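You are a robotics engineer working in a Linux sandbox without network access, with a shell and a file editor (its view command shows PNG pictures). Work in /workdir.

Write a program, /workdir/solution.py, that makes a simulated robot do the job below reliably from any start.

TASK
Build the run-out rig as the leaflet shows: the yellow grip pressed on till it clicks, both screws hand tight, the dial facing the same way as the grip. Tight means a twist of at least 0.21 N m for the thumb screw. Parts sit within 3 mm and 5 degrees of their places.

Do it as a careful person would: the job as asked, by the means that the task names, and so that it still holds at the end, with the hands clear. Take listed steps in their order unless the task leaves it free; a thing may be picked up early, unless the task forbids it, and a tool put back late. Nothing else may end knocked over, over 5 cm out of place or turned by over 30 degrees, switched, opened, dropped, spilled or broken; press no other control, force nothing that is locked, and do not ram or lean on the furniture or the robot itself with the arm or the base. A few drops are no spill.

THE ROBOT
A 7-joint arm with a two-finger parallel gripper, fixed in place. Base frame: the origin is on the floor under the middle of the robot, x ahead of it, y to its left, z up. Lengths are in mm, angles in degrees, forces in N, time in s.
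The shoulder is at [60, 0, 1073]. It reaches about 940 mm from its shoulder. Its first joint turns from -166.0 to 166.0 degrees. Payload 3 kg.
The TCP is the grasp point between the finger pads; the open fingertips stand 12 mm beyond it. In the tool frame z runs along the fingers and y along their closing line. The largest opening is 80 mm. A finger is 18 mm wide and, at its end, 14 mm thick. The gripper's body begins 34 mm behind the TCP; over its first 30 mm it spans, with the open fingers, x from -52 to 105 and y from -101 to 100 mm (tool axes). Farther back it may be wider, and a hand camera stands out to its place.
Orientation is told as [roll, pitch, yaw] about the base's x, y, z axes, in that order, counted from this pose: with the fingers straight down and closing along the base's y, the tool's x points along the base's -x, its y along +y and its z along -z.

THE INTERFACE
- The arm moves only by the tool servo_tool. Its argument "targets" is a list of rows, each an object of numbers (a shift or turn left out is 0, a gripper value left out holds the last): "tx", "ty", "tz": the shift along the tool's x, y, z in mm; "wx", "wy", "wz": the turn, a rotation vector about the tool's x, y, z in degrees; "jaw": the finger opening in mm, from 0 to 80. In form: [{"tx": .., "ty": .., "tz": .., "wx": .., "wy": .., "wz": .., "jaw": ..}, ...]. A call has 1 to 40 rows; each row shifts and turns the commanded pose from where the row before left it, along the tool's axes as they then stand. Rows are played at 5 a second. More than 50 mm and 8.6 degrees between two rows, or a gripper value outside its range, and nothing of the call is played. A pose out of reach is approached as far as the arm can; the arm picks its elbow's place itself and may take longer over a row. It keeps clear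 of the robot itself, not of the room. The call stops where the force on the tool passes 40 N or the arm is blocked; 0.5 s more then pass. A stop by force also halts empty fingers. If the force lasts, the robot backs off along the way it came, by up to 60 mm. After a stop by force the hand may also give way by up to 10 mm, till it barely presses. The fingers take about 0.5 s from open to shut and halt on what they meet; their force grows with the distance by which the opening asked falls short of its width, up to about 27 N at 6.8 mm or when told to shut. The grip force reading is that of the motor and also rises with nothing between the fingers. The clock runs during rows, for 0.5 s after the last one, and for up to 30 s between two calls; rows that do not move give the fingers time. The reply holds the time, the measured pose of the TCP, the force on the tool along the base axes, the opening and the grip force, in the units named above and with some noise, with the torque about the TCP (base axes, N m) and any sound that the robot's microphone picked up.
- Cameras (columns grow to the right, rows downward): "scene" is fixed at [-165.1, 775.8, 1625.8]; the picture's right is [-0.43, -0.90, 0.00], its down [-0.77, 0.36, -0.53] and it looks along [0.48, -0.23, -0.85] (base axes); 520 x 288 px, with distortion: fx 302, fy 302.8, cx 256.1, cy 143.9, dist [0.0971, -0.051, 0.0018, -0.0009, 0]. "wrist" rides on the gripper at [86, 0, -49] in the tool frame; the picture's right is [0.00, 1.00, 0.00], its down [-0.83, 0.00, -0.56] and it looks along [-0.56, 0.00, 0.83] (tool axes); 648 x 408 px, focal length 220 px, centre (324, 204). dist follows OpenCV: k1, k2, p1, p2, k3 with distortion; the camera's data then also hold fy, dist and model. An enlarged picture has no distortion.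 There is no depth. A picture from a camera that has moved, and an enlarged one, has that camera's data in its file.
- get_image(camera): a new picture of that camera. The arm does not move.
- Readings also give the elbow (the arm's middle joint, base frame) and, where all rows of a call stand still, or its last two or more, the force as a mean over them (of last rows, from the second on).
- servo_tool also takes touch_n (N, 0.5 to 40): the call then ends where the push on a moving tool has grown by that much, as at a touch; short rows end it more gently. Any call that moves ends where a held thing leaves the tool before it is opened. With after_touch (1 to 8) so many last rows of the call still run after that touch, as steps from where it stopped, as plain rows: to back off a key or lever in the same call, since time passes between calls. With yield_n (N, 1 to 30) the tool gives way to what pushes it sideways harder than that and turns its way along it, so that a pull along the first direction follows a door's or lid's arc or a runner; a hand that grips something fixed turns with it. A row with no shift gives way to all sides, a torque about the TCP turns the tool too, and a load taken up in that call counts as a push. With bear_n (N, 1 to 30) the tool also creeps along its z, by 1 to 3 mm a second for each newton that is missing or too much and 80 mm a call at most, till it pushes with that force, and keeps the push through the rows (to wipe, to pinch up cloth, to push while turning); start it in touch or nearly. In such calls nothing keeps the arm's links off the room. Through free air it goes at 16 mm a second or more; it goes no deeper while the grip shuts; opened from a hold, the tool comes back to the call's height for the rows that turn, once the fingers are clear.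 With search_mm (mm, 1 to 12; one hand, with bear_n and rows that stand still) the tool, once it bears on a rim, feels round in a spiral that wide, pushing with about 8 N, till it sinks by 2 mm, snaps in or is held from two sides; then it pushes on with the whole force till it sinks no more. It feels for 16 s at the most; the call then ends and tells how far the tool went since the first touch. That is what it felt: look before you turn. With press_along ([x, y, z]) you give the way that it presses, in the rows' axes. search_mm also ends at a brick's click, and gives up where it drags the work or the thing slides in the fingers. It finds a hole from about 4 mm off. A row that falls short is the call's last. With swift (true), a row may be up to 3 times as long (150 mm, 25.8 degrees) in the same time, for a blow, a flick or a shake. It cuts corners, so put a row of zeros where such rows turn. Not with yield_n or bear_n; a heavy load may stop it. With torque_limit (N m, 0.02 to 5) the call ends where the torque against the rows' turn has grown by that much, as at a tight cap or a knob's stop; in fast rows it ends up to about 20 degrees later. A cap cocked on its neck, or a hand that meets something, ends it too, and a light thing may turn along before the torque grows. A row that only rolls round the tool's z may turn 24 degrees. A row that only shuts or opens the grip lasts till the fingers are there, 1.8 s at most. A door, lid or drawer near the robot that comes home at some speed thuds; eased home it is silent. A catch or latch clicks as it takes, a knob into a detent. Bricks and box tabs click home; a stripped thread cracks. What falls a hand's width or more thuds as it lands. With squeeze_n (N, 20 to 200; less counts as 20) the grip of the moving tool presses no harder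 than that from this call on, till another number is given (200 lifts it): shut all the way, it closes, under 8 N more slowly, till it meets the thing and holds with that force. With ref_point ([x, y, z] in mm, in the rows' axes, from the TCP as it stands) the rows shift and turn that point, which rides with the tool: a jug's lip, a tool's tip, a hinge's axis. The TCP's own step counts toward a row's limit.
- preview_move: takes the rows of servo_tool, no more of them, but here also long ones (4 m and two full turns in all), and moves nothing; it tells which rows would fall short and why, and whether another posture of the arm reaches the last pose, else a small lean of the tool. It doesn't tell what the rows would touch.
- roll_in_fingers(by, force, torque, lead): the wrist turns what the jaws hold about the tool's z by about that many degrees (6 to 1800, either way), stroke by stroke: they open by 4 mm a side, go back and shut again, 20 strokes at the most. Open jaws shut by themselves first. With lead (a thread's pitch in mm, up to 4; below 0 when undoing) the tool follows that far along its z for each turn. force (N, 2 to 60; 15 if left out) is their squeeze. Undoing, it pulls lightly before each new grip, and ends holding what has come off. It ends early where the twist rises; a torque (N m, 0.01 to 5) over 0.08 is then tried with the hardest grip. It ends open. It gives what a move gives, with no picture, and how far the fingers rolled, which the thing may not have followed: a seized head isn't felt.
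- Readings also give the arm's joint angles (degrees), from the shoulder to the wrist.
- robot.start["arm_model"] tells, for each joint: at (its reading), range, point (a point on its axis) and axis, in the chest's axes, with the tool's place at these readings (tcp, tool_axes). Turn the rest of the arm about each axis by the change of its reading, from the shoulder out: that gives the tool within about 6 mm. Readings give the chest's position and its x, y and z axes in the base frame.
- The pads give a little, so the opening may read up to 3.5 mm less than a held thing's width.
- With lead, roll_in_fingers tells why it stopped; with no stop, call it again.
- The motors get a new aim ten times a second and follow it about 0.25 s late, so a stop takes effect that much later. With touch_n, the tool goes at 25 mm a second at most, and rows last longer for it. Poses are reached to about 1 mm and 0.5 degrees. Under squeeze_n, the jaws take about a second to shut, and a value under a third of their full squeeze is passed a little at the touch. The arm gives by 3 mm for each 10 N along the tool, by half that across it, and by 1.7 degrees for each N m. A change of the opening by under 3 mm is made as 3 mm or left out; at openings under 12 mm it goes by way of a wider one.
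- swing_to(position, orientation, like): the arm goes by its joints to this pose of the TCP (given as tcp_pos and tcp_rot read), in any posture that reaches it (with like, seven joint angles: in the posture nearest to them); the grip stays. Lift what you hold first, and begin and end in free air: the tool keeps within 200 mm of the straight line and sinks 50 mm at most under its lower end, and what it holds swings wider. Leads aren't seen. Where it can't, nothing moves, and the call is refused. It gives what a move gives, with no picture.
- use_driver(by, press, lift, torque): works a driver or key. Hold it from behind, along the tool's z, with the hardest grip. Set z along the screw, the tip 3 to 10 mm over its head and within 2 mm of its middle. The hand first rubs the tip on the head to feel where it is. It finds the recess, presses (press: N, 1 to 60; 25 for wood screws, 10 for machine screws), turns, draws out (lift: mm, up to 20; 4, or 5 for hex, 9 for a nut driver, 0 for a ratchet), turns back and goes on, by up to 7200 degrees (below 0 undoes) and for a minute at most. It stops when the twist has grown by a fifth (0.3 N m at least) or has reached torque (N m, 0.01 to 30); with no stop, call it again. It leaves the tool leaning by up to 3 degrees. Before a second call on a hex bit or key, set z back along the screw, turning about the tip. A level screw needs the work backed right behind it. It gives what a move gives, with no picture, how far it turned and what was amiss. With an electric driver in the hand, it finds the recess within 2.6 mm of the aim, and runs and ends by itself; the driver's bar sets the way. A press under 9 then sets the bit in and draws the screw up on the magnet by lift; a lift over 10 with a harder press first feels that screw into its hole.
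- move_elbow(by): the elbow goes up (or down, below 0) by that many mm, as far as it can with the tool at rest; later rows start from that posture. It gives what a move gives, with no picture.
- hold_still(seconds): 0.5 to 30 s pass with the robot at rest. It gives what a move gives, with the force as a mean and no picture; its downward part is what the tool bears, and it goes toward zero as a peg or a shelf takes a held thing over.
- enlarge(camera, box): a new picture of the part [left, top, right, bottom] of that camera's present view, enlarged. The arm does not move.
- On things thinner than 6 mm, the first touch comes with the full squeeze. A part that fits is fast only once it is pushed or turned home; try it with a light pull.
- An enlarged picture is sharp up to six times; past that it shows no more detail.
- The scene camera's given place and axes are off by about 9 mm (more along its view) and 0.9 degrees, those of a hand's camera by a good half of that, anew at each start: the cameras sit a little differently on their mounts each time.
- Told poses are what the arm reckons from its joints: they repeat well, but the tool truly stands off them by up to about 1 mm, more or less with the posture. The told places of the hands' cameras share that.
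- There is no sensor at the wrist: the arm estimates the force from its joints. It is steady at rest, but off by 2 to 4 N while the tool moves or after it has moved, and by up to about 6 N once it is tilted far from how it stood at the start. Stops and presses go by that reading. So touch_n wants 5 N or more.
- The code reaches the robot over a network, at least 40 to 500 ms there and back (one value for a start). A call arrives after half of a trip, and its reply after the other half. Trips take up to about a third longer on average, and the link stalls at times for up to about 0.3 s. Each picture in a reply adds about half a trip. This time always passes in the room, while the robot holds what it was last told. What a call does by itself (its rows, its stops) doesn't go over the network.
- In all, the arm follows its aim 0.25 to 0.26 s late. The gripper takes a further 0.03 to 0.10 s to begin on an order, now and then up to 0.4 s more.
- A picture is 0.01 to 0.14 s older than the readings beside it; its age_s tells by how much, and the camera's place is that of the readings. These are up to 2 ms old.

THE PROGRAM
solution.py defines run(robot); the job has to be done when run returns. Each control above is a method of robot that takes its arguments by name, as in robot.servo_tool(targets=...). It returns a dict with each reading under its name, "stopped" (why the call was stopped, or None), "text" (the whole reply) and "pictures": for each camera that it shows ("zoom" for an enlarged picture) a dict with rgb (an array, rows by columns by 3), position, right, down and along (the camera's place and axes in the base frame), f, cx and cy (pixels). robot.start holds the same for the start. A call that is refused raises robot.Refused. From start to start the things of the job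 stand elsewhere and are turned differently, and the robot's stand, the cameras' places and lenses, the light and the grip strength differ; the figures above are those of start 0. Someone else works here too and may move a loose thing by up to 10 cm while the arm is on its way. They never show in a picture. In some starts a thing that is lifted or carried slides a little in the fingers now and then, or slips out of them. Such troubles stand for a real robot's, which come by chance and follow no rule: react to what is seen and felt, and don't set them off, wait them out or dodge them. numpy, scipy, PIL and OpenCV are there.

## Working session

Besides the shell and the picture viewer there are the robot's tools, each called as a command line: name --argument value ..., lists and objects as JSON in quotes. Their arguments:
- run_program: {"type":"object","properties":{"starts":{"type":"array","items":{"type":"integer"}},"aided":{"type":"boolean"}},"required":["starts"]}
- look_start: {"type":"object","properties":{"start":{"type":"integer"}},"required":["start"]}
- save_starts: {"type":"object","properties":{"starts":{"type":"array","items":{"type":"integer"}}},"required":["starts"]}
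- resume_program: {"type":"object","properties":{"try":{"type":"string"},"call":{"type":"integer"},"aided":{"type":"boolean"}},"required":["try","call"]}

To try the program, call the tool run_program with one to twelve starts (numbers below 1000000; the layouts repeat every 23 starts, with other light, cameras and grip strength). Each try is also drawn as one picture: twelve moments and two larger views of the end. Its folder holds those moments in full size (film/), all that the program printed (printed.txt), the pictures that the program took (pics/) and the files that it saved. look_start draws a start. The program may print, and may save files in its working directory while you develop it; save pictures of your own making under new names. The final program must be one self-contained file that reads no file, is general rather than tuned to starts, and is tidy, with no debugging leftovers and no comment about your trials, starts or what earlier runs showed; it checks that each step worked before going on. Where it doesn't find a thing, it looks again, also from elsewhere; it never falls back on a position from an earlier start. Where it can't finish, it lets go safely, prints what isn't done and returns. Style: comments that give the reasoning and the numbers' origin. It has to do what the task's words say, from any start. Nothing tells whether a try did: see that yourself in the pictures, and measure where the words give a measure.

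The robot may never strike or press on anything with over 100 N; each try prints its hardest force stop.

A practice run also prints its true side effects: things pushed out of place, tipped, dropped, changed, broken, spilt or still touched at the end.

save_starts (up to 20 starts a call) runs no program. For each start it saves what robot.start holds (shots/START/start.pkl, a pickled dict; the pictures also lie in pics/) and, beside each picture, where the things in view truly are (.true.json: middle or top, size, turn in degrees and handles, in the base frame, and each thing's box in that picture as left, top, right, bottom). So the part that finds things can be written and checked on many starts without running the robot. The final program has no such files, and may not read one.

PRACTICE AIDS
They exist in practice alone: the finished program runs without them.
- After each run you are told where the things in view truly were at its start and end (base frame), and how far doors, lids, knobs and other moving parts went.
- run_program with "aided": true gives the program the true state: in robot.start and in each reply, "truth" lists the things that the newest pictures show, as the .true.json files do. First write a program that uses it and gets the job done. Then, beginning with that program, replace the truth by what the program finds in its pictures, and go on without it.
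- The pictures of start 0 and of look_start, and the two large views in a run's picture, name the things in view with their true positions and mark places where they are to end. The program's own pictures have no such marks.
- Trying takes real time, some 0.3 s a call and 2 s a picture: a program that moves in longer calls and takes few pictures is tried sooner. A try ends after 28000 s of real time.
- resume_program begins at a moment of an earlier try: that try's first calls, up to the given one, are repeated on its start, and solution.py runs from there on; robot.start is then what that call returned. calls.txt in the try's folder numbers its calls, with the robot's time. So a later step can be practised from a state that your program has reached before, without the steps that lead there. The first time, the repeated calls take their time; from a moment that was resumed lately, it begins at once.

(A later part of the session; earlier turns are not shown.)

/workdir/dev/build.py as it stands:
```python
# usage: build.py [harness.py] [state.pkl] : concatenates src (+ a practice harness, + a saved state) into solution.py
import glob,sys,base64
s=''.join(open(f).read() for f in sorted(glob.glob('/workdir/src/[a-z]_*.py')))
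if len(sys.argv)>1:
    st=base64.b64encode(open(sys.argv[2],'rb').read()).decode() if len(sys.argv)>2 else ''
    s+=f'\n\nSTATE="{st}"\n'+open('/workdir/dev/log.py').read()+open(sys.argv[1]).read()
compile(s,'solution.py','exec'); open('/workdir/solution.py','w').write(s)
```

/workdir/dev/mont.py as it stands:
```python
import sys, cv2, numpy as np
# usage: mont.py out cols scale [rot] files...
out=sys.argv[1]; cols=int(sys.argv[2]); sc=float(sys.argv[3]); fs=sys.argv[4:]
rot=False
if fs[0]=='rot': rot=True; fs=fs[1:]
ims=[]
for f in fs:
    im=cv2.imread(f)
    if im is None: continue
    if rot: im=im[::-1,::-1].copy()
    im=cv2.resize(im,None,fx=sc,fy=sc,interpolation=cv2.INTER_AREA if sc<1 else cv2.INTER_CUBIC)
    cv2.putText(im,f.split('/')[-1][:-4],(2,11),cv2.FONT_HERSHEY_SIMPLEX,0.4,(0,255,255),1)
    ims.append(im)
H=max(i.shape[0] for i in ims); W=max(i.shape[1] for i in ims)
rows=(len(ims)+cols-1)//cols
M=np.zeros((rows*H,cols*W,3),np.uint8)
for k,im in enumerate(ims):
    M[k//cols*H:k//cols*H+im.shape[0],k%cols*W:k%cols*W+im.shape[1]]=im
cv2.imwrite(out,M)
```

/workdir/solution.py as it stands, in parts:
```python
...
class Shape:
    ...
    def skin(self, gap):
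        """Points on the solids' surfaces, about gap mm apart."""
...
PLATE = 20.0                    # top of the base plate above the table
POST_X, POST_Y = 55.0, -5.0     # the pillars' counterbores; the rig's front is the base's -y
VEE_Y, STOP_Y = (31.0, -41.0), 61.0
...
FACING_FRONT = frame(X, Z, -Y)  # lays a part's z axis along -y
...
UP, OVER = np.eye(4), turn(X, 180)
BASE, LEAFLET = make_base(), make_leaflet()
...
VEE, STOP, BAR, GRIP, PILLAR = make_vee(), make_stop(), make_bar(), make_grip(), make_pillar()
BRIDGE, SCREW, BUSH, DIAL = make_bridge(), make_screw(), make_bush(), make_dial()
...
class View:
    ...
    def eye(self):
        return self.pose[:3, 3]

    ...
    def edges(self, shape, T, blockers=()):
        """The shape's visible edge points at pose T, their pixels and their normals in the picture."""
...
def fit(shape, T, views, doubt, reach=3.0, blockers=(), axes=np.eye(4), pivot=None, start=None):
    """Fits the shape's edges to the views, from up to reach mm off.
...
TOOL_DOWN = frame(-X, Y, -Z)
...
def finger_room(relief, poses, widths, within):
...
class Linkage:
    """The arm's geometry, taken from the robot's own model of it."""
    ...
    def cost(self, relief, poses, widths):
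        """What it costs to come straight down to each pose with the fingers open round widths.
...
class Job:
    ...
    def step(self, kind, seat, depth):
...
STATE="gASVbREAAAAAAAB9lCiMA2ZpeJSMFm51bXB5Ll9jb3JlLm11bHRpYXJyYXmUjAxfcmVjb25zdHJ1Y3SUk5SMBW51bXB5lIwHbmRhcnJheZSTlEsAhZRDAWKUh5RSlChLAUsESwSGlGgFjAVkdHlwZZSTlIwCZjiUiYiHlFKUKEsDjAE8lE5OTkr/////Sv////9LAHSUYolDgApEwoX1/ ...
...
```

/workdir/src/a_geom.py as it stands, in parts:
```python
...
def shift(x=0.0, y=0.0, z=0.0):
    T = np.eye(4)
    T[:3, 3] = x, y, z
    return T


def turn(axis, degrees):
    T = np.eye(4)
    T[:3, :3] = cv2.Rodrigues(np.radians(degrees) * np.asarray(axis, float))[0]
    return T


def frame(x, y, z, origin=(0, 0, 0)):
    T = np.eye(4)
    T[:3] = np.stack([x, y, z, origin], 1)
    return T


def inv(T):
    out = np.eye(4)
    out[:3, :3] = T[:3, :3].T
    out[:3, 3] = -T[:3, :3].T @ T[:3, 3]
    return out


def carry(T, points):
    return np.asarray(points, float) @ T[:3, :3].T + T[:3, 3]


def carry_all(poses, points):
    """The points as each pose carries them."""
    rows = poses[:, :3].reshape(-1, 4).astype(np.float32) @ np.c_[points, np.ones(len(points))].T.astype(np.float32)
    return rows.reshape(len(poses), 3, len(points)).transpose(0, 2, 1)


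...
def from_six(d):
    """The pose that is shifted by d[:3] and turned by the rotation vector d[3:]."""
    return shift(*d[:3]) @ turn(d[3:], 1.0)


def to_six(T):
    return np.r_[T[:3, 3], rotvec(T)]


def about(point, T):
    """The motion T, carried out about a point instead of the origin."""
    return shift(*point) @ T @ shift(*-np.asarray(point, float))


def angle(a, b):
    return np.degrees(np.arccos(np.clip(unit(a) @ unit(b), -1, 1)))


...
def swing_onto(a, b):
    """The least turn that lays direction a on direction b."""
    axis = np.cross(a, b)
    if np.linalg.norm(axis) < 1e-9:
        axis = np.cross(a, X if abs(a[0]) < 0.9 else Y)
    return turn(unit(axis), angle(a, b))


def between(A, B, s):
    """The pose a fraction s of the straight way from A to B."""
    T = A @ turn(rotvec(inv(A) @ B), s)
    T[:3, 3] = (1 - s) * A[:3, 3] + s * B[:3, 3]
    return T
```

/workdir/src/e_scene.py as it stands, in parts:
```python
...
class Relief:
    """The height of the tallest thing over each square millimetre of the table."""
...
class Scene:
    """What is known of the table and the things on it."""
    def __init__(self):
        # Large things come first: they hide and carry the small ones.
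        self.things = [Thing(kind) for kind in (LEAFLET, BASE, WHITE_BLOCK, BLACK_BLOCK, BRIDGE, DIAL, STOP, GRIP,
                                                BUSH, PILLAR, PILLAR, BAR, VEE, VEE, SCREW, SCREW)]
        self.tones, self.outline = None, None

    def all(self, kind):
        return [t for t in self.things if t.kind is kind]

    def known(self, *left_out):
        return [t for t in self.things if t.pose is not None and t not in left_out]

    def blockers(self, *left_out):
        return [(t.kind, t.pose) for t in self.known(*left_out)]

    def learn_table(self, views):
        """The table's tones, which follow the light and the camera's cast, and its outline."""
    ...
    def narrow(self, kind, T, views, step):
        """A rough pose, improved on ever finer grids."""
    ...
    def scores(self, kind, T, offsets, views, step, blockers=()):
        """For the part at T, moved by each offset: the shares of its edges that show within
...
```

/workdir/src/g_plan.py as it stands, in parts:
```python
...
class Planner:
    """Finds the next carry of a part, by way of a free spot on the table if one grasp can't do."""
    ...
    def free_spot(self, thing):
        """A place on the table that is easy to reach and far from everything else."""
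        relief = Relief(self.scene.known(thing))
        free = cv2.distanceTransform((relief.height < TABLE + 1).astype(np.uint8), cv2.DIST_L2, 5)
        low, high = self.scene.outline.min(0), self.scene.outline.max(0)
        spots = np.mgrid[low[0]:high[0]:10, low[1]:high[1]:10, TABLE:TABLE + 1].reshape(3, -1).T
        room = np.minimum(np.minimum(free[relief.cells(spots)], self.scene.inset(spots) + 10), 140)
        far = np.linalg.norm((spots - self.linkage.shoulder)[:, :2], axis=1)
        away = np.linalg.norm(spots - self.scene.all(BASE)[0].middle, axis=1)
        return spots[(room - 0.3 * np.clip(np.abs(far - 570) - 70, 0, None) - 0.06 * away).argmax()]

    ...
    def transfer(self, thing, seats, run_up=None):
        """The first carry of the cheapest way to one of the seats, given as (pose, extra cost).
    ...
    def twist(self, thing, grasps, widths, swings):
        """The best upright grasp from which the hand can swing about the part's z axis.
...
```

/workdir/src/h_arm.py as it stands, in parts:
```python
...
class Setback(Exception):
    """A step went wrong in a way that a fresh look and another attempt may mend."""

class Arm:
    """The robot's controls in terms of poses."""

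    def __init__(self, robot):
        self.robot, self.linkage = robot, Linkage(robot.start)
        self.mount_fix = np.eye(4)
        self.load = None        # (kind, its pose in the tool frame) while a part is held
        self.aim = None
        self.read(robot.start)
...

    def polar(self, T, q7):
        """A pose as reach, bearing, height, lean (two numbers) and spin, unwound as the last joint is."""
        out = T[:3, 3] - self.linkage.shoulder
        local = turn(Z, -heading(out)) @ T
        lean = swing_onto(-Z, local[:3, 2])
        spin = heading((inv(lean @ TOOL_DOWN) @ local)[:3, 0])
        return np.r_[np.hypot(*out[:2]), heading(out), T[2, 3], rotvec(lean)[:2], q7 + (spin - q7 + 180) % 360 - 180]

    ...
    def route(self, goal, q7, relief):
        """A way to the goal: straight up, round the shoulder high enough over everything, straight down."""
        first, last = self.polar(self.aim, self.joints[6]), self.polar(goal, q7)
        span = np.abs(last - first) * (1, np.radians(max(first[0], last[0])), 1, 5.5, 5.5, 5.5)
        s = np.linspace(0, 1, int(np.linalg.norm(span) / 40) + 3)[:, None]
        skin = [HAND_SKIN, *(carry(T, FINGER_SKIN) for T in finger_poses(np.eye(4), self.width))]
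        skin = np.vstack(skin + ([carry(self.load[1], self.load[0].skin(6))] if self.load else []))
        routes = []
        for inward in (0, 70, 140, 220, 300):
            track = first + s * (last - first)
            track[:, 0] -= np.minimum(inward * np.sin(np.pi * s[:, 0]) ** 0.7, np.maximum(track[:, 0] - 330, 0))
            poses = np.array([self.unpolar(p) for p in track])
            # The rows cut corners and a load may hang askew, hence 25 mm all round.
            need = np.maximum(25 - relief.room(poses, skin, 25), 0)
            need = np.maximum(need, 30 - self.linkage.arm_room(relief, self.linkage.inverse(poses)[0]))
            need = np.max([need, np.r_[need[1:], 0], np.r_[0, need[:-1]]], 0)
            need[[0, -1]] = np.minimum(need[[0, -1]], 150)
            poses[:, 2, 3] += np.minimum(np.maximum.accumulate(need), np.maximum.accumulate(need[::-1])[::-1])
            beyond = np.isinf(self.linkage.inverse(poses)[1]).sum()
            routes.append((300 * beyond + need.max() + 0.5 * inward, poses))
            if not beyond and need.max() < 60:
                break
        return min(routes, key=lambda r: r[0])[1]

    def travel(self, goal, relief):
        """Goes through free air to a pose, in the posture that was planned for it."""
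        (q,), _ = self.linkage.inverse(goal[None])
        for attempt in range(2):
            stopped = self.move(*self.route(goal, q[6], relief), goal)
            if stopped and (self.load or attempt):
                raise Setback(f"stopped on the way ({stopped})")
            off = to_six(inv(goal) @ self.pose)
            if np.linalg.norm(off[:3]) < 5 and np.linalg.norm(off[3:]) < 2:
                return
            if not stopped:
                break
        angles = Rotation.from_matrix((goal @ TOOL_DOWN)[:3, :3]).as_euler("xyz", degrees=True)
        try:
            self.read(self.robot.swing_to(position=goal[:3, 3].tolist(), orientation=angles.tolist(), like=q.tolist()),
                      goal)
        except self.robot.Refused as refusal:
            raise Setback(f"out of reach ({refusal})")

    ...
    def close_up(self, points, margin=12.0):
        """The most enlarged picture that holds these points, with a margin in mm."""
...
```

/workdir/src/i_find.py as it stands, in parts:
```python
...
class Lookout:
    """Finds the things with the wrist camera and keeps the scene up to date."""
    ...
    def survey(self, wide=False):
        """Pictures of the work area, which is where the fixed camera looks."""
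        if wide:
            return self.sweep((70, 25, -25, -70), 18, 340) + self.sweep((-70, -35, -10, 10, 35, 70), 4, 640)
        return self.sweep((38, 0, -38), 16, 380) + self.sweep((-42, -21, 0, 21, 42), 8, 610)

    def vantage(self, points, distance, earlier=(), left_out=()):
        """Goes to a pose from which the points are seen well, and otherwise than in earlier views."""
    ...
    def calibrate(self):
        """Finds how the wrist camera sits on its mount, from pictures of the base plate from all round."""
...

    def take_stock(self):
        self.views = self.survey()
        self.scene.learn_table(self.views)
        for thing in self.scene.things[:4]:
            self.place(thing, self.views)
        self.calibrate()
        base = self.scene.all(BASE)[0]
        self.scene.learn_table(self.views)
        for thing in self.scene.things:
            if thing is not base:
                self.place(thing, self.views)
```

```bash
cd /workdir; python3 - <<'EOF'
s=open('src/h_arm.py').read()
a=s.index('class Arm:'); b=s.index('    def polar(')
s=s[:a]+'''class Load:
    """A thing in the fingers: its pose in the tool frame and the opening that it was gripped at."""

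    def __init__(self, thing, pose, width):
        self.thing, self.kind, self.pose, self.width = thing, thing.kind, pose, width


class Arm:
    """The robot's controls in terms of poses."""

    def __init__(self, robot):
        self.robot, self.linkage = robot, Linkage(robot.start)
        self.mount_fix, self.load = np.eye(4), None
        self.read(robot.start)

    def read(self, reply, aims=()):
        """Takes in a reply; gives the reason if the call was stopped.

        Rows count from the commanded pose, which the tool lags behind. It is the one of aims
        that is nearest to the tool, unless the tool has left them all.
        """
        self.reply, self.width = reply, reply["width"]
        self.joints, self.force = np.array(reply["joint angles"], float), np.array(reply["force"], float)
        self.pose = shift(*reply["tcp_pos"])
        self.pose[:3, :3] = Rotation.from_euler("xyz", reply["tcp_rot"], degrees=True).as_matrix() @ TOOL_DOWN[:3, :3]
        self.aim = min(aims, key=lambda T: np.linalg.norm((T - self.pose)[:3, 3]), default=self.pose)
        if not near(self.aim, self.pose, 5 + 0.7 * np.linalg.norm(self.force), 2.5):
            self.aim = self.pose
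        if self.load and self.width < 2:
            name, self.load = self.load.kind.name, None
            raise Setback(f"the {name} has slipped out of the fingers")
        return reply["stopped"]

    def move(self, *poses, step=45.0, rest=0, **options):
        """Goes straight from pose to pose at step mm a row; gives the reason if it was stopped."""
        path = [self.aim]
        for pose in poses:
            first, d = path[-1], to_six(inv(path[-1]) @ pose)
            n = int(max(np.linalg.norm(d[:3]) / step, np.linalg.norm(d[3:]) / min(8, 1 + step / 3))) + 1
            path += [between(first, pose, (k + 1) / n) for k in range(n)]
        path += [path[-1]] * rest
        for k in range(0, len(path) - 1, 40):
            legs = list(zip(path[k:k + 40], path[k + 1:k + 41]))
            rows = [dict(zip(("tx", "ty", "tz", "wx", "wy", "wz"), to_six(inv(a) @ b).tolist())) for a, b in legs]
            reply = self.robot.servo_tool(targets=rows, **options)
            if reply["stopped"]:
                return self.read(reply, [between(a, b, s) for a, b in legs for s in np.linspace(0, 1, 16)])
            self.read(reply, [legs[-1][1]])
        return None

    def home_in(self, goal, way, marks, tip=(0, 0, 0)):
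        """Nears the goal along a direction, halting at each of the marks (mm short of it).

        The joints stick, so the tool lags up to 2 mm aside. That changes little along a straight
        line, and is steered out at a tip in the tool frame. Gives the pose to aim for from here on.
        """
        aim = goal
        for mark in marks:
            if self.move(shift(*-mark * way) @ aim, step=8, touch_n=10):
                raise Setback("the hand has met something")
            miss = carry(self.pose, tip) - carry(goal, tip)
            aim = shift(*-0.6 * (miss - way * (miss @ way))) @ aim
        return aim

    def rise(self, height, step=12):
        return self.move(shift(z=height) @ self.aim, step=step)

    def jaws(self, width):
        self.read(self.robot.servo_tool(targets=[{"jaw": float(np.clip(width, 0, 80))}]), [self.aim])

'''+s[b:]
s=s.replace("[carry(self.load[1], self.load[0].skin(6))]","[carry(self.load.pose, self.load.kind.skin(6))]")
s=s.replace('''            off = to_six(inv(goal) @ self.pose)
            if np.linalg.norm(off[:3]) < 5 and np.linalg.norm(off[3:]) < 2:
''','''            if near(goal, self.pose, 5, 2):
''').replace("like=q.tolist()),\n                      goal)","like=q.tolist()),\n                      [goal])")
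open('src/h_arm.py','w').write(s)

s=open('src/a_geom.py').read()
s=s.replace('''def about(point, T):''','''def near(A, B, mm, degrees):
    d = to_six(inv(A) @ B)
    return np.linalg.norm(d[:3]) < mm and np.linalg.norm(d[3:]) < degrees


def about(point, T):''')
open('src/a_geom.py','w').write(s)

s=open('src/i_find.py').read()
a=s.index('    def take_stock(self):')
s=s[:a]+'''    def take_stock(self):
        """Finds the table and the large things, calibrates the camera on the base, then finds the parts."""
        for wide in (False, True):
            self.views = self.views * wide + self.survey(wide)
            self.scene.learn_table(self.views)
            if all([self.place(thing, self.views) for thing in self.scene.things[:4]]):
                break
        if self.scene.base.pose is None:
            raise Setback("the base plate is not found")
        self.calibrate()
        self.scene.learn_table(self.views)
        for thing in self.scene.things:
            if thing is not self.scene.base:
                self.place(thing, self.views)

    def refresh(self, wide):
        """Looks over the table anew: keeps what still lies where it was, and searches for the rest."""
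        scene, base = self.scene, self.scene.base
        views = self.survey() + (self.survey(True) if wide else [])
        seated = [t for t in scene.things if t.seat is not None]
        for thing in scene.known(*seated):
            (merit, found), = scene.rate(thing, [thing.pose], views)
            if merit < 1.0 or not near(found.pose, thing.pose, 3, 4):
                for lost in [thing] + seated * (thing is base):
                    lost.pose = None
        for thing in scene.things:
            if thing.pose is None and thing.seat is None:
                self.place(thing, views)
            if thing is base and base.pose is not None:
                for part in seated:
                    part.pose = base.pose @ part.seat

    def confirm(self, thing):
        """Refits a thing and its neighbours in a close-up, from here or else from elsewhere."""
        scene, views = self.scene, []
        for attempt in range(3):
            if attempt:
                self.vantage(carry(thing.pose, thing.kind.bulk), 170, views, [thing])
            view = self.arm.close_up(carry(thing.pose, thing.kind.corners), 40)
            merit, found = scene.rate(thing, [thing.pose, scene.narrow(thing.kind, thing.pose, [view], 5)], [view])[0]
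            views.append(view)
            if merit > 0.9 and found.support > 0.55:
                thing.pose = found.pose
                break
        else:
            thing.pose = None
            raise Setback(f"the {thing.kind.name} is no longer where it was")
        for other in scene.known(thing, scene.base):
            if other.seat is None:
                (merit, found), = scene.rate(other, [other.pose], [view])
                if merit > 1 and found.count > 60:
                    other.pose = found.pose

    def measure(self, kind, starts, doubt, blockers, **options):
        """Fits a thing in a close-up, from the expected pose and from any further starts.

        Gives the best fit, the share of the thing's bulk that has its colour, and the view.
        """
        view = self.arm.close_up(carry_all(np.array(starts), kind.corners).reshape(-1, 3))
        fits = [fit(kind, T, [view], doubt, 3, blockers, **options) for T in starts]
        best = max(fits, key=lambda f: f.support + 0.04 * (f is fits[0]))
        return best, self.scene.scores(kind, best.pose, np.zeros((1, 3)), [view], 2.5, blockers)[1, 0], view
'''
open('src/i_find.py','w').write(s)
s=open('src/e_scene.py').read()
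s=s.replace('''        self.tones, self.outline = None, None
''','''        self.base, self.tones, self.outline = self.all(BASE)[0], None, None
''')
open('src/e_scene.py','w').write(s)
for f in ('src/i_find.py','src/g_plan.py'):
    s=open(f).read().replace('self.scene.all(BASE)[0]','self.scene.base'); open(f,'w').write(s)
EOF
cat > src/j_job.py <<'EOF'


# ---------------------------------------------------------------- the job

BAR_AXIS = PLATE + 18 + 6 * np.sqrt(2)      # a 12 mm bar in a square notch
BAR_BUTT = STOP_Y - 8
PILLAR_FOOT = PLATE - 6
BRIDGE_TOP = PILLAR_FOOT + 52 + 12
TIGHT = 0.3                                 # N m: safely over the 0.21 asked for

# Where to try again if a part comes down on a rim, in mm across and along the closing line.
# The camera judges the first of these directions less well; the chamfers catch about 1 mm.
PECKS = [(0, 0), (1.4, 0), (-1.4, 0), (0, 1.3), (0, -1.3), (2.8, 0), (-2.8, 0),
         (1.5, 1.5), (-1.5, -1.5), (1.5, -1.5), (-1.5, 1.5)]


class Step:
    """A part and its seat on the base.

    depth is how far short of the seat the part may first touch something, rim how far short of
    it the close fit begins.
    """

    def __init__(self, name, kind, seat, rim, depth=None):
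        self.name, self.kind, self.seat, self.rim, self.depth = name, kind, seat, rim, depth or rim


STEPS = [Step("rear vee block", VEE, shift(0, VEE_Y[0], PLATE), 9),
         Step("front vee block", VEE, shift(0, VEE_Y[1], PLATE), 9),
         Step("end stop", STOP, shift(0, STOP_Y, PLATE), 9),
         Step("test bar", BAR, shift(0, BAR_BUTT - 1.5, BAR_AXIS) @ FACING_FRONT, 8, 18),
         Step("grip", GRIP, shift(0, BAR_BUTT - 134, BAR_AXIS) @ FACING_FRONT, 14, 16),
         Step("first pillar", PILLAR, shift(POST_X, POST_Y, PILLAR_FOOT), 6),
         Step("second pillar", PILLAR, shift(-POST_X, POST_Y, PILLAR_FOOT), 6),
         Step("bridge", BRIDGE, shift(0, POST_Y, BRIDGE_TOP - 12), 7),
         Step("first screw", SCREW, shift(POST_X, POST_Y, PILLAR_FOOT), 59, 64),
         Step("second screw", SCREW, shift(-POST_X, POST_Y, PILLAR_FOOT), 59, 64),
         Step("bush", BUSH, shift(0, POST_Y, BRIDGE_TOP - 11), 11),
         Step("dial", DIAL, shift(0, POST_Y, BRIDGE_TOP + 12 - 37), 23, 37)]


class Job:
    def __init__(self, robot):
        self.arm, self.scene = Arm(robot), Scene()
        self.look, self.planner = Lookout(self.arm, self.scene), Planner(self.arm.linkage, self.scene)
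        self.base = self.scene.base
        self.fitted = {}        # the thing that each step has put in

    # ------------------------------------------------------------ measuring

    def measure_load(self):
        """Measures how the part sits in the fingers, between which it may have slid or swung."""
        arm, load = self.arm, self.arm.load
        now, tcp = arm.pose @ load.pose, arm.pose[:3, 3]
        starts = [shift(*slide) @ about(tcp, turn(arm.pose[:3, 1], swing)) @ now
                  for slide, swing in [(0 * Z, 0), (-4 * Z, 0), (-8 * Z, 0), (4 * Z, 0), (0 * Z, 4), (0 * Z, -4)]]
        found = self.look.measure(load.kind, starts, [1.5, 0.4, 1.5, 0.7, 2.5, 0.7], self.scene.blockers(),
                                  axes=arm.pose, pivot=tcp)[0]
        if found.support < 0.5 or abs(arm.width - load.width) > 2:
            raise Setback(f"the {load.kind.name} has shifted in the fingers")
        load.pose = inv(arm.pose) @ found.pose

    def measure_rig(self):
        """The base's pose as it appears from here: the arm's reckoning differs with its posture."""
        arm, pose = self.arm, self.base.pose
        carried = [(arm.load.kind, arm.pose @ arm.load.pose)] if arm.load else []
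        for thing in [self.base] + [t for t in self.scene.all(BRIDGE) if t.seat is not None]:
            seat = UP if thing is self.base else thing.seat
            found = self.look.measure(thing.kind, [pose @ seat], [1, 1, 0.4, 0.1, 0.1, 0.5],
                                      self.scene.blockers(thing) + carried)[0]
            if found.support > 0.5:
                pose = found.pose @ inv(seat)
            elif found.count > 100:
                raise Setback(f"the {thing.kind.name} is no longer where it was")
        return pose

    def check(self, thing, step, goal):
        """Makes sure that a part sits in its seat, looking from elsewhere too if it seems not to."""
        kind, seat, views = thing.kind, inv(self.base.pose) @ thing.pose, []
        # The bar is free to slide lengthwise; the other parts can stick above their seats.
        out, doubt = (-Y, [0.8, 2.5, 0.8, 2, 2, 2]) if kind in (BAR, GRIP) else (Z, [0.8, 0.8, 2.5, 2, 2, 2])
        for attempt in range(3):
            if attempt:
                self.look.vantage(carry(thing.pose, kind.bulk), 150, views, [thing])
                goal = self.measure_rig() @ seat
            starts = [shift(*self.base.pose[:3, :3] @ out * gap) @ goal for gap in (0, 4, 8)]
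            found, colour, view = self.look.measure(kind, starts, doubt, self.scene.blockers(thing),
                                                    axes=self.base.pose)
            views.append(view)
            seen = found.support > 0.5 and colour > 0.2
            if seen and near(found.pose @ shift(*kind.middle), goal @ shift(*kind.middle), 2.5, 3.5):
                return
        thing.pose = found.pose if seen else None
        raise Setback(f"the {step.name} is not in its seat")

    # ------------------------------------------------------------ taking and leaving

    def grip(self, thing, tool, width, gap):
        """Comes down round a thing with that gap beside each finger, and shuts the fingers on it."""
        arm = self.arm
        arm.jaws(width + 2 * gap)
        aim = arm.home_in(tool, -Z, (45, 32, 22))
        if arm.move(aim, step=5, touch_n=8) and (arm.pose - tool)[2, 3] > 2.5:
            raise Setback(f"a finger has met something beside the {thing.kind.name}")
        arm.jaws(0)
        if abs(arm.width - width + 0.7) > 2.5:      # the pads give a little
            arm.jaws(width + 2 * gap)
            raise Setback(f"the {thing.kind.name} is not between the fingers")

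    def take(self, thing, plan):
        """Takes a thing up as planned; gives False if a close look calls for another plan."""
        arm, relief = self.arm, self.look.relief()
        hover = shift(z=70) @ thing.pose @ plan.grasp
        arm.jaws(80 if finger_room(relief, hover[None], 80, 8)[0] > 10 else plan.width + 5)
        arm.travel(hover, relief)
        self.look.confirm(thing)
        tool, relief = thing.pose @ plan.grasp, self.look.relief()
        (cost,), (gap,) = arm.linkage.cost(relief, tool[None], np.array([plan.width]))
        if np.isinf(cost):
            return False
        if not near(arm.pose, shift(z=70) @ tool, 10, 8):
            arm.travel(shift(z=70) @ tool, relief)
        self.grip(thing, tool, plan.width, gap)
        # The fingers centre and square the part; in their plane it stays where it lay.
        miss = to_six(inv(tool) @ arm.pose) * (1, 0, 1, 0, 1, 0)
        arm.load, thing.pose = Load(thing, inv(plan.grasp @ from_six(miss)), arm.width), None
        if arm.rise(45, step=8):
            raise Setback(f"the {thing.kind.name} does not come up")
        return True

    def tool_for(self, goal):
        """The tool pose that puts the held part at the goal; a round part is not spun for that."""
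        load = self.arm.load
        if not load.kind.period:
            now = self.arm.pose @ load.pose
            goal = frame(*(swing_onto(now[:3, 2], goal[:3, 2]) @ now)[:3, :3].T, goal[:3, 3])
        return goal @ inv(load.pose)

    def let_go(self, pose, opening):
        arm = self.arm
        arm.load.thing.pose, arm.load = pose, None
        arm.jaws(opening)
        arm.rise(70)

    def lay_down(self, goal, opening):
        """Lays the held part down for a new grasp."""
        arm = self.arm
        arm.travel(shift(z=40) @ goal @ inv(arm.load.pose), self.look.relief())
        planned = self.tool_for(goal)
        try:
            self.measure_load()
        except Setback:
            pass        # it is then laid down by touch alone
        tool = self.tool_for(goal)
        # Whatever has slid, the fingers must not go lower than the table.
        tool[2, 3] += max(0, 1.5 - finger_room(Relief([]), tool[None], arm.width, 0)[0])
        if not arm.move(shift(z=8) @ tool, step=5, touch_n=8):
            arm.move(shift(z=-1) @ tool, step=1.5, touch_n=6)
        self.let_go(tool @ arm.load.pose if near(tool, planned, 10, 10) else None, opening)

    # ------------------------------------------------------------ fitting

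    def slide_in(self, step, tool, aim, way):
        """Lowers the held part into its seat; gives whether it is in far enough to be let go."""
        arm = self.arm
        for force in (10, 18):      # a chamfer takes the firmer push to draw the part aside
            gap = (tool - arm.pose)[:3, 3] @ way
            if gap < step.rim - 4 or not arm.move(shift(*(4 - step.rim) * way) @ aim, step=1.5, touch_n=force):
                arm.move(shift(*1.5 * way) @ aim, step=1.5 if step.rim < 20 else 3, touch_n=force)
            gap = (tool - arm.pose)[:3, 3] @ way
            if gap < 2:
                break
        return gap < step.rim - 3

    def press_on(self, step, tool, aim, way):
        """Presses the grip onto the bar till it clicks; gives whether it did.

        That takes about 12 N, at which the end stop leans back on its pins by 5 mm. From about
        17 N on it rides up off them, so the push grows by a millimetre at a time.
        """
        arm, idle, clicked = self.arm, self.arm.force, False
        for ahead in [*range(-16, 0, 3), *range(1, 20)]:
            arm.move(shift(*ahead * way) @ aim, step=1.5, rest=1)
            past, push = (arm.pose - tool)[:3, 3] @ way, (idle - arm.force) @ way
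            clicked = any(word in str(arm.reply.get("heard")) for word in ("snap", "click"))
            if clicked or past > 8 or (push > 7 and past < -5):
                break
        # Drawing back to the seat lets the stop stand upright again, with the bar just clear of it.
        for _ in range(4 if clicked else 0):
            past = (arm.pose - tool)[:3, 3] @ way + 0.3
            if past < 0.5:
                break
            ahead -= max(past, ahead - 3)
            arm.move(shift(*ahead * way) @ aim, step=1.5, rest=1)
        return clicked

    def fit_in(self, step, plan):
        """Carries the held part to its seat and puts it in."""
        arm, load, relief = self.arm, self.arm.load, self.look.relief()
        way = self.base.pose[:3, 1] if step.kind is GRIP else -Z
        seat, planned = inv(self.base.pose) @ plan.goal, plan.goal @ inv(load.pose)
        arm.travel(shift(*(10 * Z - (step.depth + 22) * way)) @ planned, relief)
        self.measure_load()
        goal = self.measure_rig() @ seat
        for across, along in PECKS:
            line = arm.pose[:3, 1]
            tool = self.tool_for(shift(*(across * np.cross(line, way) + along * line)) @ goal)
            if not near(tool, planned, 6, 4) and np.isinf(arm.linkage.cost(relief, tool[None], np.array([arm.width]))[0]):
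                raise Setback(f"the {load.kind.name} has shifted too far in the fingers")
            aim = arm.home_in(tool, way, step.depth + np.array([14, 10, 7, 4.5, 2.5]), load.pose[:3, 3])
            if (self.press_on if step.kind is GRIP else self.slide_in)(step, tool, aim, way):
                self.let_go(plan.goal, plan.release)
                return goal @ inv(plan.goal) @ self.base.pose
            arm.move(shift(*-(step.depth + 18) * way) @ aim, step=5)
            self.measure_load()
        raise Setback(f"the {step.name} does not go in")

    def next_carry(self, step):
        """The thing to carry next for a step, and the plan; it may be a neighbour that is in the way."""
        kind, seat = step.kind, self.base.pose @ step.seat
        seats, run_up = [(seat, 0)], -22 * self.base.pose[:3, 1] if kind is GRIP else None
        if kind is DIAL:    # it may go in facing any way, at the price of being turned afterwards
            seats += [(seat @ turn(Z, a), 1.5) for a in range(20, 360, 20)]
        loose = [t for t in self.scene.known() if t.seat is None and t.kind.holds]
        parts = sorted((t for t in loose if t.kind is kind), key=lambda t: np.linalg.norm(t.middle - seat[:3, 3]))
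        if not parts:
            raise Setback(f"the {step.name} is not found")
        for part in parts:
            plan = self.planner.transfer(part, seats, run_up)
            if plan:
                return part, plan
        for part, other in sorted(itertools.product(parts, loose), key=lambda p: np.linalg.norm(p[0].middle - p[1].middle)):
            if other is not part and np.linalg.norm(part.middle - other.middle) < 220:
                pose, other.pose = other.pose, None
                helps, other.pose = self.planner.transfer(part, seats, run_up), pose
                plan = helps and self.planner.transfer(other, [])
                if plan:
                    return other, plan
        raise Setback(f"no grasp reaches the {step.name}")

    def install(self, step):
        """Brings a part to its seat, with as many changes of grasp as that takes."""
        if self.base.pose is None:
            raise Setback("the base plate is not found")
        for _ in range(8):
            thing, plan = self.next_carry(step)
            if not self.take(thing, plan):
                continue
            if not plan.final:
                self.lay_down(plan.goal, plan.release)
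                continue
            rig = self.fit_in(step, plan)
            self.arm.jaws(80 if finger_room(self.look.relief(), self.arm.pose[None], 80, 8)[0] > 5 else plan.release)
            self.check(thing, step, rig @ inv(self.base.pose) @ plan.goal)
            thing.seat, self.fitted[step] = inv(self.base.pose) @ plan.goal, thing
            return
        raise Setback(f"no way was found to carry the {step.name}")
EOF
cat > dev/log.py <<'EOF'
import pickle,base64,time,functools
np.set_printoptions(precision=1,suppress=True,linewidth=200)
LOG=open('log.txt','w'); CALLS=[0]; T0=time.time()
def say(*a): print(f'[{CALLS[0]}]',*a,file=LOG,flush=True)
_print=print
class Spy:
    def __init__(s,r): s.r=r; s.start=r.start; s.Refused=r.Refused
    def __getattr__(s,n):
        def f(**k):
            CALLS[0]+=1; rep=getattr(s.r,n)(**k)
            if 'tcp_pos' in rep:
                extra=[l for l in rep['text'].split('\n') if not l.split(':')[0] in ('clock','tcp_pos','tcp_rot','force','mean force','torque','width','grasp_force','joint angles','elbow','chest position','chest axes') and not l.startswith('joints allow')]
                ex='|'.join(extra).replace("the force on the tool changed by as much as was asked; the commanded pose now lies on the row's line, as far along as the tool got",'TOUCH')
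                say('      .',n[:5],len(k.get('targets',[])),*[f'{a}={b:.3g}' for a,b in k.items() if a not in('targets','like','position','orientation')],'t',rep['clock'],'p',rep['tcp_pos'],'F',rep['force'],'w',rep['width'],ex[:400])
            return rep
        return f
_init=Arm.__init__
def init(s,robot): _init(s,Spy(robot))
Arm.__init__=init
_read=Arm.read
def read(s,reply,aims=()):
    r=_read(s,reply,aims)
    if len(aims)==1:
        lag=to_six(inv(aims[0])@s.pose)
        if np.abs(lag[:3]).max()>3 or np.abs(lag[3:]).max()>1: say('      . lag',lag,'q',s.joints.round())
    return r
Arm.read=read
def save(name,job):
    arm,scene=job.arm,job.scene
    pickle.dump(dict(fix=arm.mount_fix,tones=scene.tones,outline=scene.outline,things=[(t.pose,t.seat) for t in scene.things],call=CALLS[0],
        fitted={STEPS.index(k):scene.things.index(t) for k,t in job.fitted.items()}),open(f'{name}.pkl','wb')); say('SAVED',name,f'real {time.time()-T0:.0f} cpu {time.process_time():.0f}')
def restore(job):
    arm,scene=job.arm,job.scene
    d=pickle.loads(base64.b64decode(STATE)); arm.mount_fix=d['fix']; scene.tones=d['tones']; scene.outline=d['outline']; CALLS[0]=d['call']
    for t,(p,s) in zip(scene.things,d['things']): t.pose,t.seat=p,s
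    job.fitted={STEPS[k]:scene.things[i] for k,i in d.get('fitted',{}).items()}
def show(view,items,tag='',blockers=()):
    im=view.rgb[:,:,::-1].copy()
    for shape,T in items:
        for u,v in view.edges(shape,T,blockers)[1]: cv2.circle(im,(int(round(u*16)),int(round(v*16))),10,(255,0,255),-1,cv2.LINE_AA,4)
    cv2.putText(im,f'{CALLS[0]} {tag}',(4,396),0,.7,(0,255,255),2); cv2.imwrite(f'o{CALLS[0]:03d}.jpg',im)
    pickle.dump((cv2.imencode('.jpg',view.rgb[:,:,::-1],[1,96])[1],view.pose,view.f,view.centre,getattr(view,'tool',None),[(k.name,T) for k,T in items],[(k.name,T) for k,T in list(blockers)+view.blockers]),open(f'v{CALLS[0]:03d}.pkl','wb'))
_measure=Lookout.measure
def measure(s,kind,starts,doubt,blockers,**o):
    f,c,v=_measure(s,kind,starts,doubt,blockers,**o); A=o.get('axes',starts[0]); piv=o.get('pivot',carry(starts[0],kind.middle))
    L=frame(*A[:3,:3].T,piv); show(v,[(kind,f.pose)],f'{kind.name} {f.support:.2f} {c:.2f}',blockers)
    say('  measure','held' if 'pivot' in o else '',kind.name,f'sup {f.support:.2f} n {f.count} col {c:.2f}',to_six(inv(L)@f.pose@inv(starts[0])@L)); return f,c,v
Lookout.measure=measure
_rate=Scene.rate; _confirm=Lookout.confirm
def confirm(s,thing):
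    def rate(sc,t,poses,views):
        r=_rate(sc,t,poses,views)
        if t is thing:
            m,f=r[0]; show(views[0],[(t.kind,f.pose)],f'confirm {m:.2f} {f.support:.2f}',sc.blockers(t)); say('  confirm',t.kind.name,f'merit {m:.2f} sup {f.support:.2f} n {f.count}',carry(f.pose,t.kind.middle)-t.middle)
        return r
    Scene.rate=rate
    try: return _confirm(s,thing)
    finally: Scene.rate=_rate
Lookout.confirm=confirm
_place=Lookout.place
def place(s,thing,views):
    r=_place(s,thing,views)
    if r: m,f=s.scene.rate(thing,[thing.pose],views)[0]
    say('  place',thing.kind.name,(thing.middle,thing.pose[:3,2],f'{m:.2f} {f.support:.2f}') if r else 'NOT FOUND'); return r
Lookout.place=place
def trace(cls,name,fmt):
    old=getattr(cls,name)
    def f(s,*a,**k):
        t=time.process_time(); r=old(s,*a,**k); say(' ',name,*fmt(s,r,*a),f'cpu {time.process_time()-t:.1f}'); return r
    setattr(cls,name,f)
trace(Job,'next_carry',lambda s,r,step:(step.name,r[0].kind.name,f'cost {r[1].cost:.1f} final {r[1].final} w {r[1].width} rel {r[1].release} tilts {angle((r[0].pose@r[1].grasp)[:3,2],-Z):.0f} {angle((r[1].goal@r[1].grasp)[:3,2],-Z):.0f} goal',r[1].goal[:3,3]))
trace(Job,'grip',lambda s,r,thing,tool,width,gap:(f'w {s.arm.width} of {width} gap {gap}',to_six(inv(tool)@s.arm.pose)))
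trace(Arm,'home_in',lambda s,r,goal,way,marks,tip=(0,0,0):('miss',carry(s.pose,tip)-carry(goal,tip)+marks[-1]*way,'q',s.joints.round()))
for n in('slide_in','press_on'): trace(Job,n,lambda s,r,step,tool,aim,way:(r,f'gap {(tool-s.arm.pose)[:3,3]@way:.1f}',(s.arm.pose-tool)[:3,3]))
trace(Lookout,'calibrate',lambda s,r:(to_six(s.arm.mount_fix),))
_sb=Setback.__init__
def sb(s,*a): _sb(s,*a); say('SETBACK',*a)
Setback.__init__=sb
EOF
cat > dev/h1.py <<'EOF'
def run(robot):
    job=Job(robot); restore(job); arm=job.arm
    job.install(STEPS[8]); save('step8',job)
    job.install(STEPS[9]); save('step9',job)
    thing=job.fitted[STEPS[9]]
    grasps=[shift(z=85)@turn(Z,a)@TOOL_DOWN for a in range(0,360,20)]
    grasp,width,swing=job.planner.twist(thing,grasps,[28]*18,[(-50,50)])
    tool=thing.pose@grasp
    arm.travel(shift(z=60)@tool,job.look.relief()); tool=job.measure_rig()@thing.seat@grasp
    job.grip(thing,tool,28,8)
    save('preroll',job)
    for k in range(4):
        r=arm.robot.roll_in_fingers(by=540,lead=1,torque=0.3); arm.read(r); say(r['text'].split('\n')[-4:],r['stopped'],r['torque']); say('at',to_six(inv(tool)@arm.pose),arm.joints)
        job.look.measure(SCREW,[thing.pose,shift(z=-4)@thing.pose],[.8,.8,2.5,2,2,2],job.scene.blockers(thing))
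        if r['stopped']: break
    arm.jaws(44); arm.rise(60); job.look.measure(SCREW,[thing.pose,shift(z=-4)@thing.pose],[.8,.8,2.5,2,2,2],job.scene.blockers(thing))
    save('tight',job)
    job.install(STEPS[10]); save('step10',job)
    job.install(STEPS[11]); save('step11',job)
EOF
python3 dev/build.py dev/h1.py runs/016_start5/step7.pkl; cat > /tmp/t.py <<'EOF'
import os; os.chdir('/tmp')
exec(open('/workdir/solution.py').read())
st=pickle.load(open('/workdir/shots/5/start.pkl','rb'))
class R: start=st; Refused=Exception
job=Job(R); restore(job)
for k in (8,10,11): job.next_carry(STEPS[k])
print(open('log.txt').read())
EOF
OMP_NUM_THREADS=1 python3 /tmp/t.py
```

```text
[172]   next_carry first screw thumb screw cost 3.9 final True w 28 rel 46.0 tilts 28 54 goal [445.5 190.2 754.4] cpu 1.4
[172]   next_carry bush bush cost 0.4 final True w 22 rel 40.0 tilts 0 0 goal [500.4 188.2 807.4] cpu 0.4
[172]   next_carry dial dial cost 4.5 final True w 56 rel 74.0 tilts 27 63 goal [500.4 188.2 793.4] cpu 4.0
```

resume_program --try "016_start5" --call 172

```text
start 5: the program crashed; ended at 600 s after 128 calls; force stops 0; side effects: none; picture: runs/018_start5/film.png
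truly, at the start (base frame, mm): rig base middle [500.0, 183.0, 754.0], turned 178.0 degrees; vee block middle [510.0, 384.0, 756.0], turned 168.0 degrees; vee block middle [572.0, 341.0, 756.0], turned 80.0 degrees; end stop middle [741.0, 254.0, 759.0], turned 128.0 degrees; test bar middle [722.0, 491.0, 818.0], turned -108.0 degrees; bridge pillar middle [592.0, 468.0, 769.0], turned -16.0 degrees; bridge pillar middle [489.0, 532.0, 769.0], turned -44.0 degrees; gauge bridge middle [450.0, -157.0, 746.0], turned -75.0 degrees; brass bush middle [372.0, 460.0, 751.0], turned 28.0 degrees; dial gauge middle [676.0, 148.0, 750.0], turned -66.0 degrees; turning grip middle [668.0, 233.0, 749.0], turned 168.0 degrees; thumb screw middle [473.0, 13.0, 749.0], turned 28.0 degrees; thumb screw middle [580.0, -278.0, 749.0], turned -97.0 degrees; pillar block middle [700.0, 420.0, 755.0], turned -108.0 degrees
truly, at the end (base frame, mm): rig base middle [500.0, 183.0, 754.0], turned 178.0 degrees; vee block middle [499.0, 152.0, 776.0], turned 178.0 degrees; vee block middle [502.0, 224.0, 776.0], turned 178.0 degrees; end stop middle [498.0, 122.0, 779.0], turned 178.0 degrees; test bar middle [501.0, 207.0, 786.0], turned -2.0 degrees; bridge pillar middle [556.0, 185.0, 783.0], turned 10.0 degrees; bridge pillar middle [445.0, 190.0, 783.0], turned -152.0 degrees; gauge bridge middle [501.0, 188.0, 812.0], turned 178.0 degrees; brass bush middle [500.0, 188.0, 818.0], turned 51.0 degrees; dial gauge middle [500.0, 188.0, 846.0], turned 98.0 degrees; turning grip middle [504.0, 276.0, 786.0], turned 178.0 degrees; thumb screw middle [445.0, 190.0, 798.0], turned -75.0 degrees; thumb screw middle [555.0, 186.0, 793.0], turned -172.0 degrees; dial block middle [637.0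, -115.0, 761.0], turned -90.0 degrees; leaflet middle [902.0, 148.0, 873.0], turned -83.0 degrees; pillar block middle [699.0, 420.0, 755.0], turned -108.0 degrees
Traceback (most recent call last):
  File "solution.py", line 1715, in run
    job.install(STEPS[11]); save('step11',job)
    ~~~~~~~~~~~^^^^^^^^^^^
  File "solution.py", line 1612, in install
    self.check(thing, step, rig @ inv(self.base.pose) @ plan.goal)
    ~~~~~~~~~~^^^^^^^^^^^^^^^^^^^^^^^^^^^^^^^^^^^^^^^^^^^^^^^^^^^^
  File "solution.py", line 1452, in check
    raise Setback(f"the {step.name} is not in its seat")
<run_path>.Setback: the dial is not in its seat
```

```bash
cd /workdir; cut -c1-260 runs/018_start5/log.txt | grep -v '\. servo [0-9]* t .* w [0-9.]* $' | grep -v 'touch_n=10 t .* w [0-9.]* $'; python3 dev/mont.py pics/m.png 5 0.5 runs/018_start5/o*.jpg
```

```text
[172]   next_carry first screw thumb screw cost 3.9 final True w 28 rel 46.0 tilts 28 54 goal [445.5 190.2 754.4] cpu 1.3
[175]   confirm thumb screw merit 1.34 sup 0.79 n 244 [-1.1  0.1  0.2]
[179]   home_in miss [ 0.  -0.5  1. ] q [ 34.  18. -26. 150. 150.  16.  31.] cpu 0.0
[180]       . servo 5 touch_n=8 t 303.9 p [433.0, 6.4, 758.6] F [0.7, -0.4, -0.2] w 45.7 
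[181]   grip w 27.1 of 28 gap 9.0 [ 0.2 -0.1 -0.7  0.1 -0.3 -0.1] cpu 0.0
[184]   measure held thumb screw sup 0.87 n 227 col 0.89 [ 1.  -0.5 -1.1  0.1  0.3 -0. ]
[185]   measure  base sup 0.00 n 0 col 0.00 [0. 0. 0. 0. 0. 0.]
[186]   measure  bridge sup 0.75 n 158 col 0.73 [-1.4  1.2 -0.4  0.   0.  -0.1]
[191]   home_in miss [-0.2  0.1  0.5] q [  30.    6.  -22.  145.   68.   64. -146.] cpu 0.0
[193]   slide_in True gap -0.6 [-0.5  0.5 -0.6] cpu 0.0
[197]   measure  thumb screw sup 0.74 n 153 col 0.57 [-0.  -0.4 -0.6  0.9  0.3  0. ]
[197] SAVED step8 real 91 cpu 3
[197]   next_carry second screw thumb screw cost 4.4 final True w 28 rel 46.0 tilts 10 72 goal [555.4 186.3 754.4] cpu 1.2
[200]   confirm thumb screw merit 1.25 sup 0.70 n 264 [-1.1  0.5  0. ]
[203]       . lag [-3.1  1.  -1.7 -0.2  0.3 -0.3] q [ 16.  56. -49.  97.  43.  58. -48.]
[204]       . lag [-3.2  0.9 -1.8 -0.1  0.3 -0.3] q [ 15.  57. -48.  97.  44.  58. -48.]
[204]   home_in miss [ 0.8 -0.1  1.3] q [ 15.  57. -48.  97.  44.  58. -48.] cpu 0.0
[205]       . servo 5 touch_n=8 t 345.1 p [623.4, -280.2, 758.4] F [1.2, 0.0, 1.1] w 46.0 
[206]   grip w 26.9 of 28 gap 9.0 [ 0.5  0.  -0.8 -0.   0.3 -0.4] cpu 0.0
[209]   measure held thumb screw sup 0.85 n 235 col 0.84 [ 0.6 -0.6 -0.3  0.3 -0.4 -0.6]
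[210]   measure  base sup 0.00 n 0 col 0.00 [0. 0. 0. 0. 0. 0.]
[211]   measure  bridge sup 0.89 n 202 col 0.81 [-0.8 -1.7 -0.7 -0.   0.  -0.2]
[216]   home_in miss [0.  0.6 0.3] q [  19.   62.   -2.   53.    7.  136. -174.] cpu 0.0
[218]       . servo 19 touch_n=10 t 366.4 p [558.6, 186.6, 842.5] F [2.4, 2.3, 2.8] w 26.9 stopped in row 19: TOUCH
[218]   slide_in True gap -0.0 [-0.7 -1.3 -0. ] cpu 0.0
[222]   measure  thumb screw sup 0.87 n 137 col 0.88 [ 0.2  0.1 -0.4 -0.9  0.7  0. ]
[222] SAVED step9 real 177 cpu 5
[224]   measure  base sup 0.83 n 155 col 0.67 [-0.4  1.  -0.3  0.   0.   0. ]
[225]   measure  bridge sup 0.85 n 233 col 0.75 [-0.1  0.3 -0.3 -0.  -0.   0. ]
[229]   home_in miss [-0.3  0.2 -0.8] q [ 53.  20. -31. 131.  19.  33. -26.] cpu 0.0
[230]       . servo 5 touch_n=8 t 383.2 p [555.8, 185.2, 838.6] F [-0.3, -1.0, -0.2] w 43.9 
[231]   grip w 27.1 of 28 gap 8 [-0.1  0.7 -0.2  0.1  0.2 -0.5] cpu 0.0
[231] SAVED preroll real 195 cpu 5
[232]       . roll_ 0 by=540 lead=1 torque=0.3 t 422.6 p [555.2, 185.7, 837.0] F [0.6, 1.7, 0.1] w 42.2 fingers rolled: 540.0|strokes: 5
[232] ['chest position: [0.1, 0.1, 1072.9]', 'chest axes: [[1.0, 0.0, 0.0], [0.0, 1.0, 0.0], [0.0, 0.0, 1.0]]', 'fingers rolled: 540.0', 'strokes: 5'] None [-0.19, 0.13, -0.04]
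[232] at [0.2 0.9 1.7 0.4 0.3 0.2] [ 30.1  20.2  -9.  131.3   5.5  29.  -16. ]
[233]   measure  thumb screw sup 0.71 n 146 col 0.82 [-0.1  0.1 -2.2 -1.1  0.8  0. ]
[234]       . roll_ 0 by=540 lead=1 torque=0.3 t 462.0 p [555.4, 185.9, 835.4] F [1.3, -0.3, 0.2] w 42.3 fingers rolled: 540.0|strokes: 5
[234] ['chest position: [0.1, 0.1, 1072.9]', 'chest axes: [[1.0, 0.0, 0.0], [0.0, 1.0, 0.0], [0.0, 0.0, 1.0]]', 'fingers rolled: 540.0', 'strokes: 5'] None [0.17, 0.23, 0.09]
[234] at [-0.   1.   3.3  0.6  0.8  0.3] [ 26.2  20.4  -5.2 131.1   2.2  29.3 -13.4]
[235]   measure  thumb screw sup 0.69 n 127 col 0.80 [-0.3  0.5 -3.7 -0.8 -0.1  0. ]
[236]       . roll_ 0 by=540 lead=1 torque=0.3 t 501.8 p [555.6, 186.1, 834.5] F [0.5, -0.7, 0.4] w 42.3 fingers rolled: 540.0|strokes: 5
[236] ['chest position: [0.1, 0.1, 1072.9]', 'chest axes: [[1.0, 0.0, 0.0], [0.0, 1.0, 0.0], [0.0, 0.0, 1.0]]', 'fingers rolled: 540.0', 'strokes: 5'] None [0.05, 0.09, -0.03]
[236] at [-0.3  1.1  4.2  1.7  0.4  0.8] [ 28.5  20.5  -7.3 131.4   1.7  28.3 -12. ]
[237]   measure  thumb screw sup 0.68 n 126 col 0.82 [-0.2  0.6 -5.1 -0.9 -0.2  0. ]
[238]       . roll_ 0 by=540 lead=1 torque=0.3 t 517.5 p [555.5, 186.0, 834.4] F [1.0, -0.4, -0.1] w 42.3 fingers rolled: 56.0|strokes: 2|stopped: the twist at the wrist rose to the torque asked for
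[238] ['chest axes: [[1.0, 0.0, 0.0], [0.0, 1.0, 0.0], [0.0, 0.0, 1.0]]', 'fingers rolled: 56.0', 'strokes: 2', 'stopped: the twist at the wrist rose to the torque asked for'] the twist at the wrist rose to the torque asked for [0.21, 0.05, 0.02]
[238] at [-0.2  1.   4.3  1.   0.6 16. ] [ 29.   20.6  -7.8 131.1   3.4  29.    1.6]
[239]   measure  thumb screw sup 0.66 n 127 col 0.79 [-0.   0.6 -5.2 -0.7  0.1  0. ]
[242]   measure  thumb screw sup 0.70 n 131 col 0.82 [ 0.1  0.4 -3.6 -1.1  1.  -0. ]
[242] SAVED tight real 651 cpu 6
[242]   next_carry bush bush cost 0.4 final True w 22 rel 40.0 tilts 0 0 goal [500.4 188.2 807.4] cpu 0.4
[245]   confirm bush merit 1.27 sup 0.78 n 153 [0.3 1.  0.1]
[249]   home_in miss [ 0.  -0.3 -0.5] q [ 41.  31.  13. 124. -15.  26. -58.] cpu 0.0
[250]       . servo 5 touch_n=8 t 532.7 p [372.3, 461.4, 764.9] F [1.7, -0.2, 1.6] w 40.0 
[251]   grip w 21.0 of 22 gap 9.0 [-0.3  0.1  0.3 -0.  -0.  -0. ] cpu 0.0
[254]   measure held bush sup 0.82 n 110 col 0.51 [-0.  -0.4 -0.1  0.3 -0.4 -0. ]
[255]   measure  base sup 0.88 n 201 col 0.46 [-1.3 -0.6 -0.3  0.   0.   0.1]
[256]   measure  bridge sup 0.86 n 243 col 0.74 [-0.4  0.4 -0.6 -0.   0.   0. ]
[261]   home_in miss [ 0.1 -0.1 -0.1] q [   6.   14.   16.  141.   -9.   26. -118.] cpu 0.0
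[263]       . servo 6 touch_n=10 t 547.8 p [500.9, 188.4, 831.6] F [0.1, -0.1, 1.5] w 20.9 stopped in row 6: TOUCH
[263]   slide_in True gap 0.4 [-0.8  0.3  0.4] cpu 0.0
[267]   measure  bush sup 0.83 n 116 col 0.82 [-0.  -0.2  0.8  0.  -0.2  0. ]
[267] SAVED step10 real 711 cpu 7
[267]   next_carry dial dial cost 4.5 final True w 56 rel 74.0 tilts 27 63 goal [500.4 188.2 793.4] cpu 3.6
[270]   confirm dial merit 1.32 sup 0.80 n 314 [-0.7 -1.4  0.3]
[274]   home_in miss [ 0.   0.5 -0.3] q [17. 58. -3. 69. -1. 79. -9.] cpu 0.0
[275]       . servo 5 touch_n=8 t 567.7 p [695.3, 156.3, 757.5] F [1.0, 1.7, 1.4] w 73.9 
[276]   grip w 55.0 of 56 gap 9.0 [-0.4  0.2  0.1 -0.1  0.  -0. ] cpu 0.0
[279]   measure held dial sup 0.84 n 304 col 0.00 [-0.1 -0.8 -0.1  0.3  0.1 -0.6]
[280]   measure  base sup 0.00 n 0 col 0.00 [0. 0. 0. 0. 0. 0.]
[281]   measure  bridge sup 0.71 n 106 col 0.50 [-0.3 -1.1 -0.2  0.   0.  -0.1]
[286]   home_in miss [-0.3 -0.1  0.2] q [  -8.   48.   33.   86.   -4.  113. -156.] cpu 0.0
[288]   slide_in True gap -0.3 [-0.8 -0.2 -0.3] cpu 0.0
[292]   measure  dial sup 0.81 n 131 col 0.00 [ 0.9  0.1 -0.5 -0.7  1.   0.3]
[294]   measure  base sup 0.88 n 300 col 0.68 [-0.3  0.2 -0.2 -0.  -0.   0.2]
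[295]   measure  bridge sup 0.85 n 175 col 0.58 [-0.6  0.3 -0.1 -0.   0.  -0.1]
[296]   measure  dial sup 0.86 n 274 col 0.02 [ 0.4  0.   0.9 -0.7 -0.3  0.4]
[298]   measure  base sup 0.91 n 241 col 0.78 [-0.7  0.2 -0.1 -0.   0.   0.2]
[299]   measure  bridge sup 0.74 n 184 col 0.73 [-0.3 -0.  -0.1  0.  -0.  -0. ]
[300]   measure  dial sup 0.81 n 228 col 0.05 [ 1.1  0.4  0.9 -1.8 -0.4  0.2]
[300] SETBACK the dial is not in its seat
```

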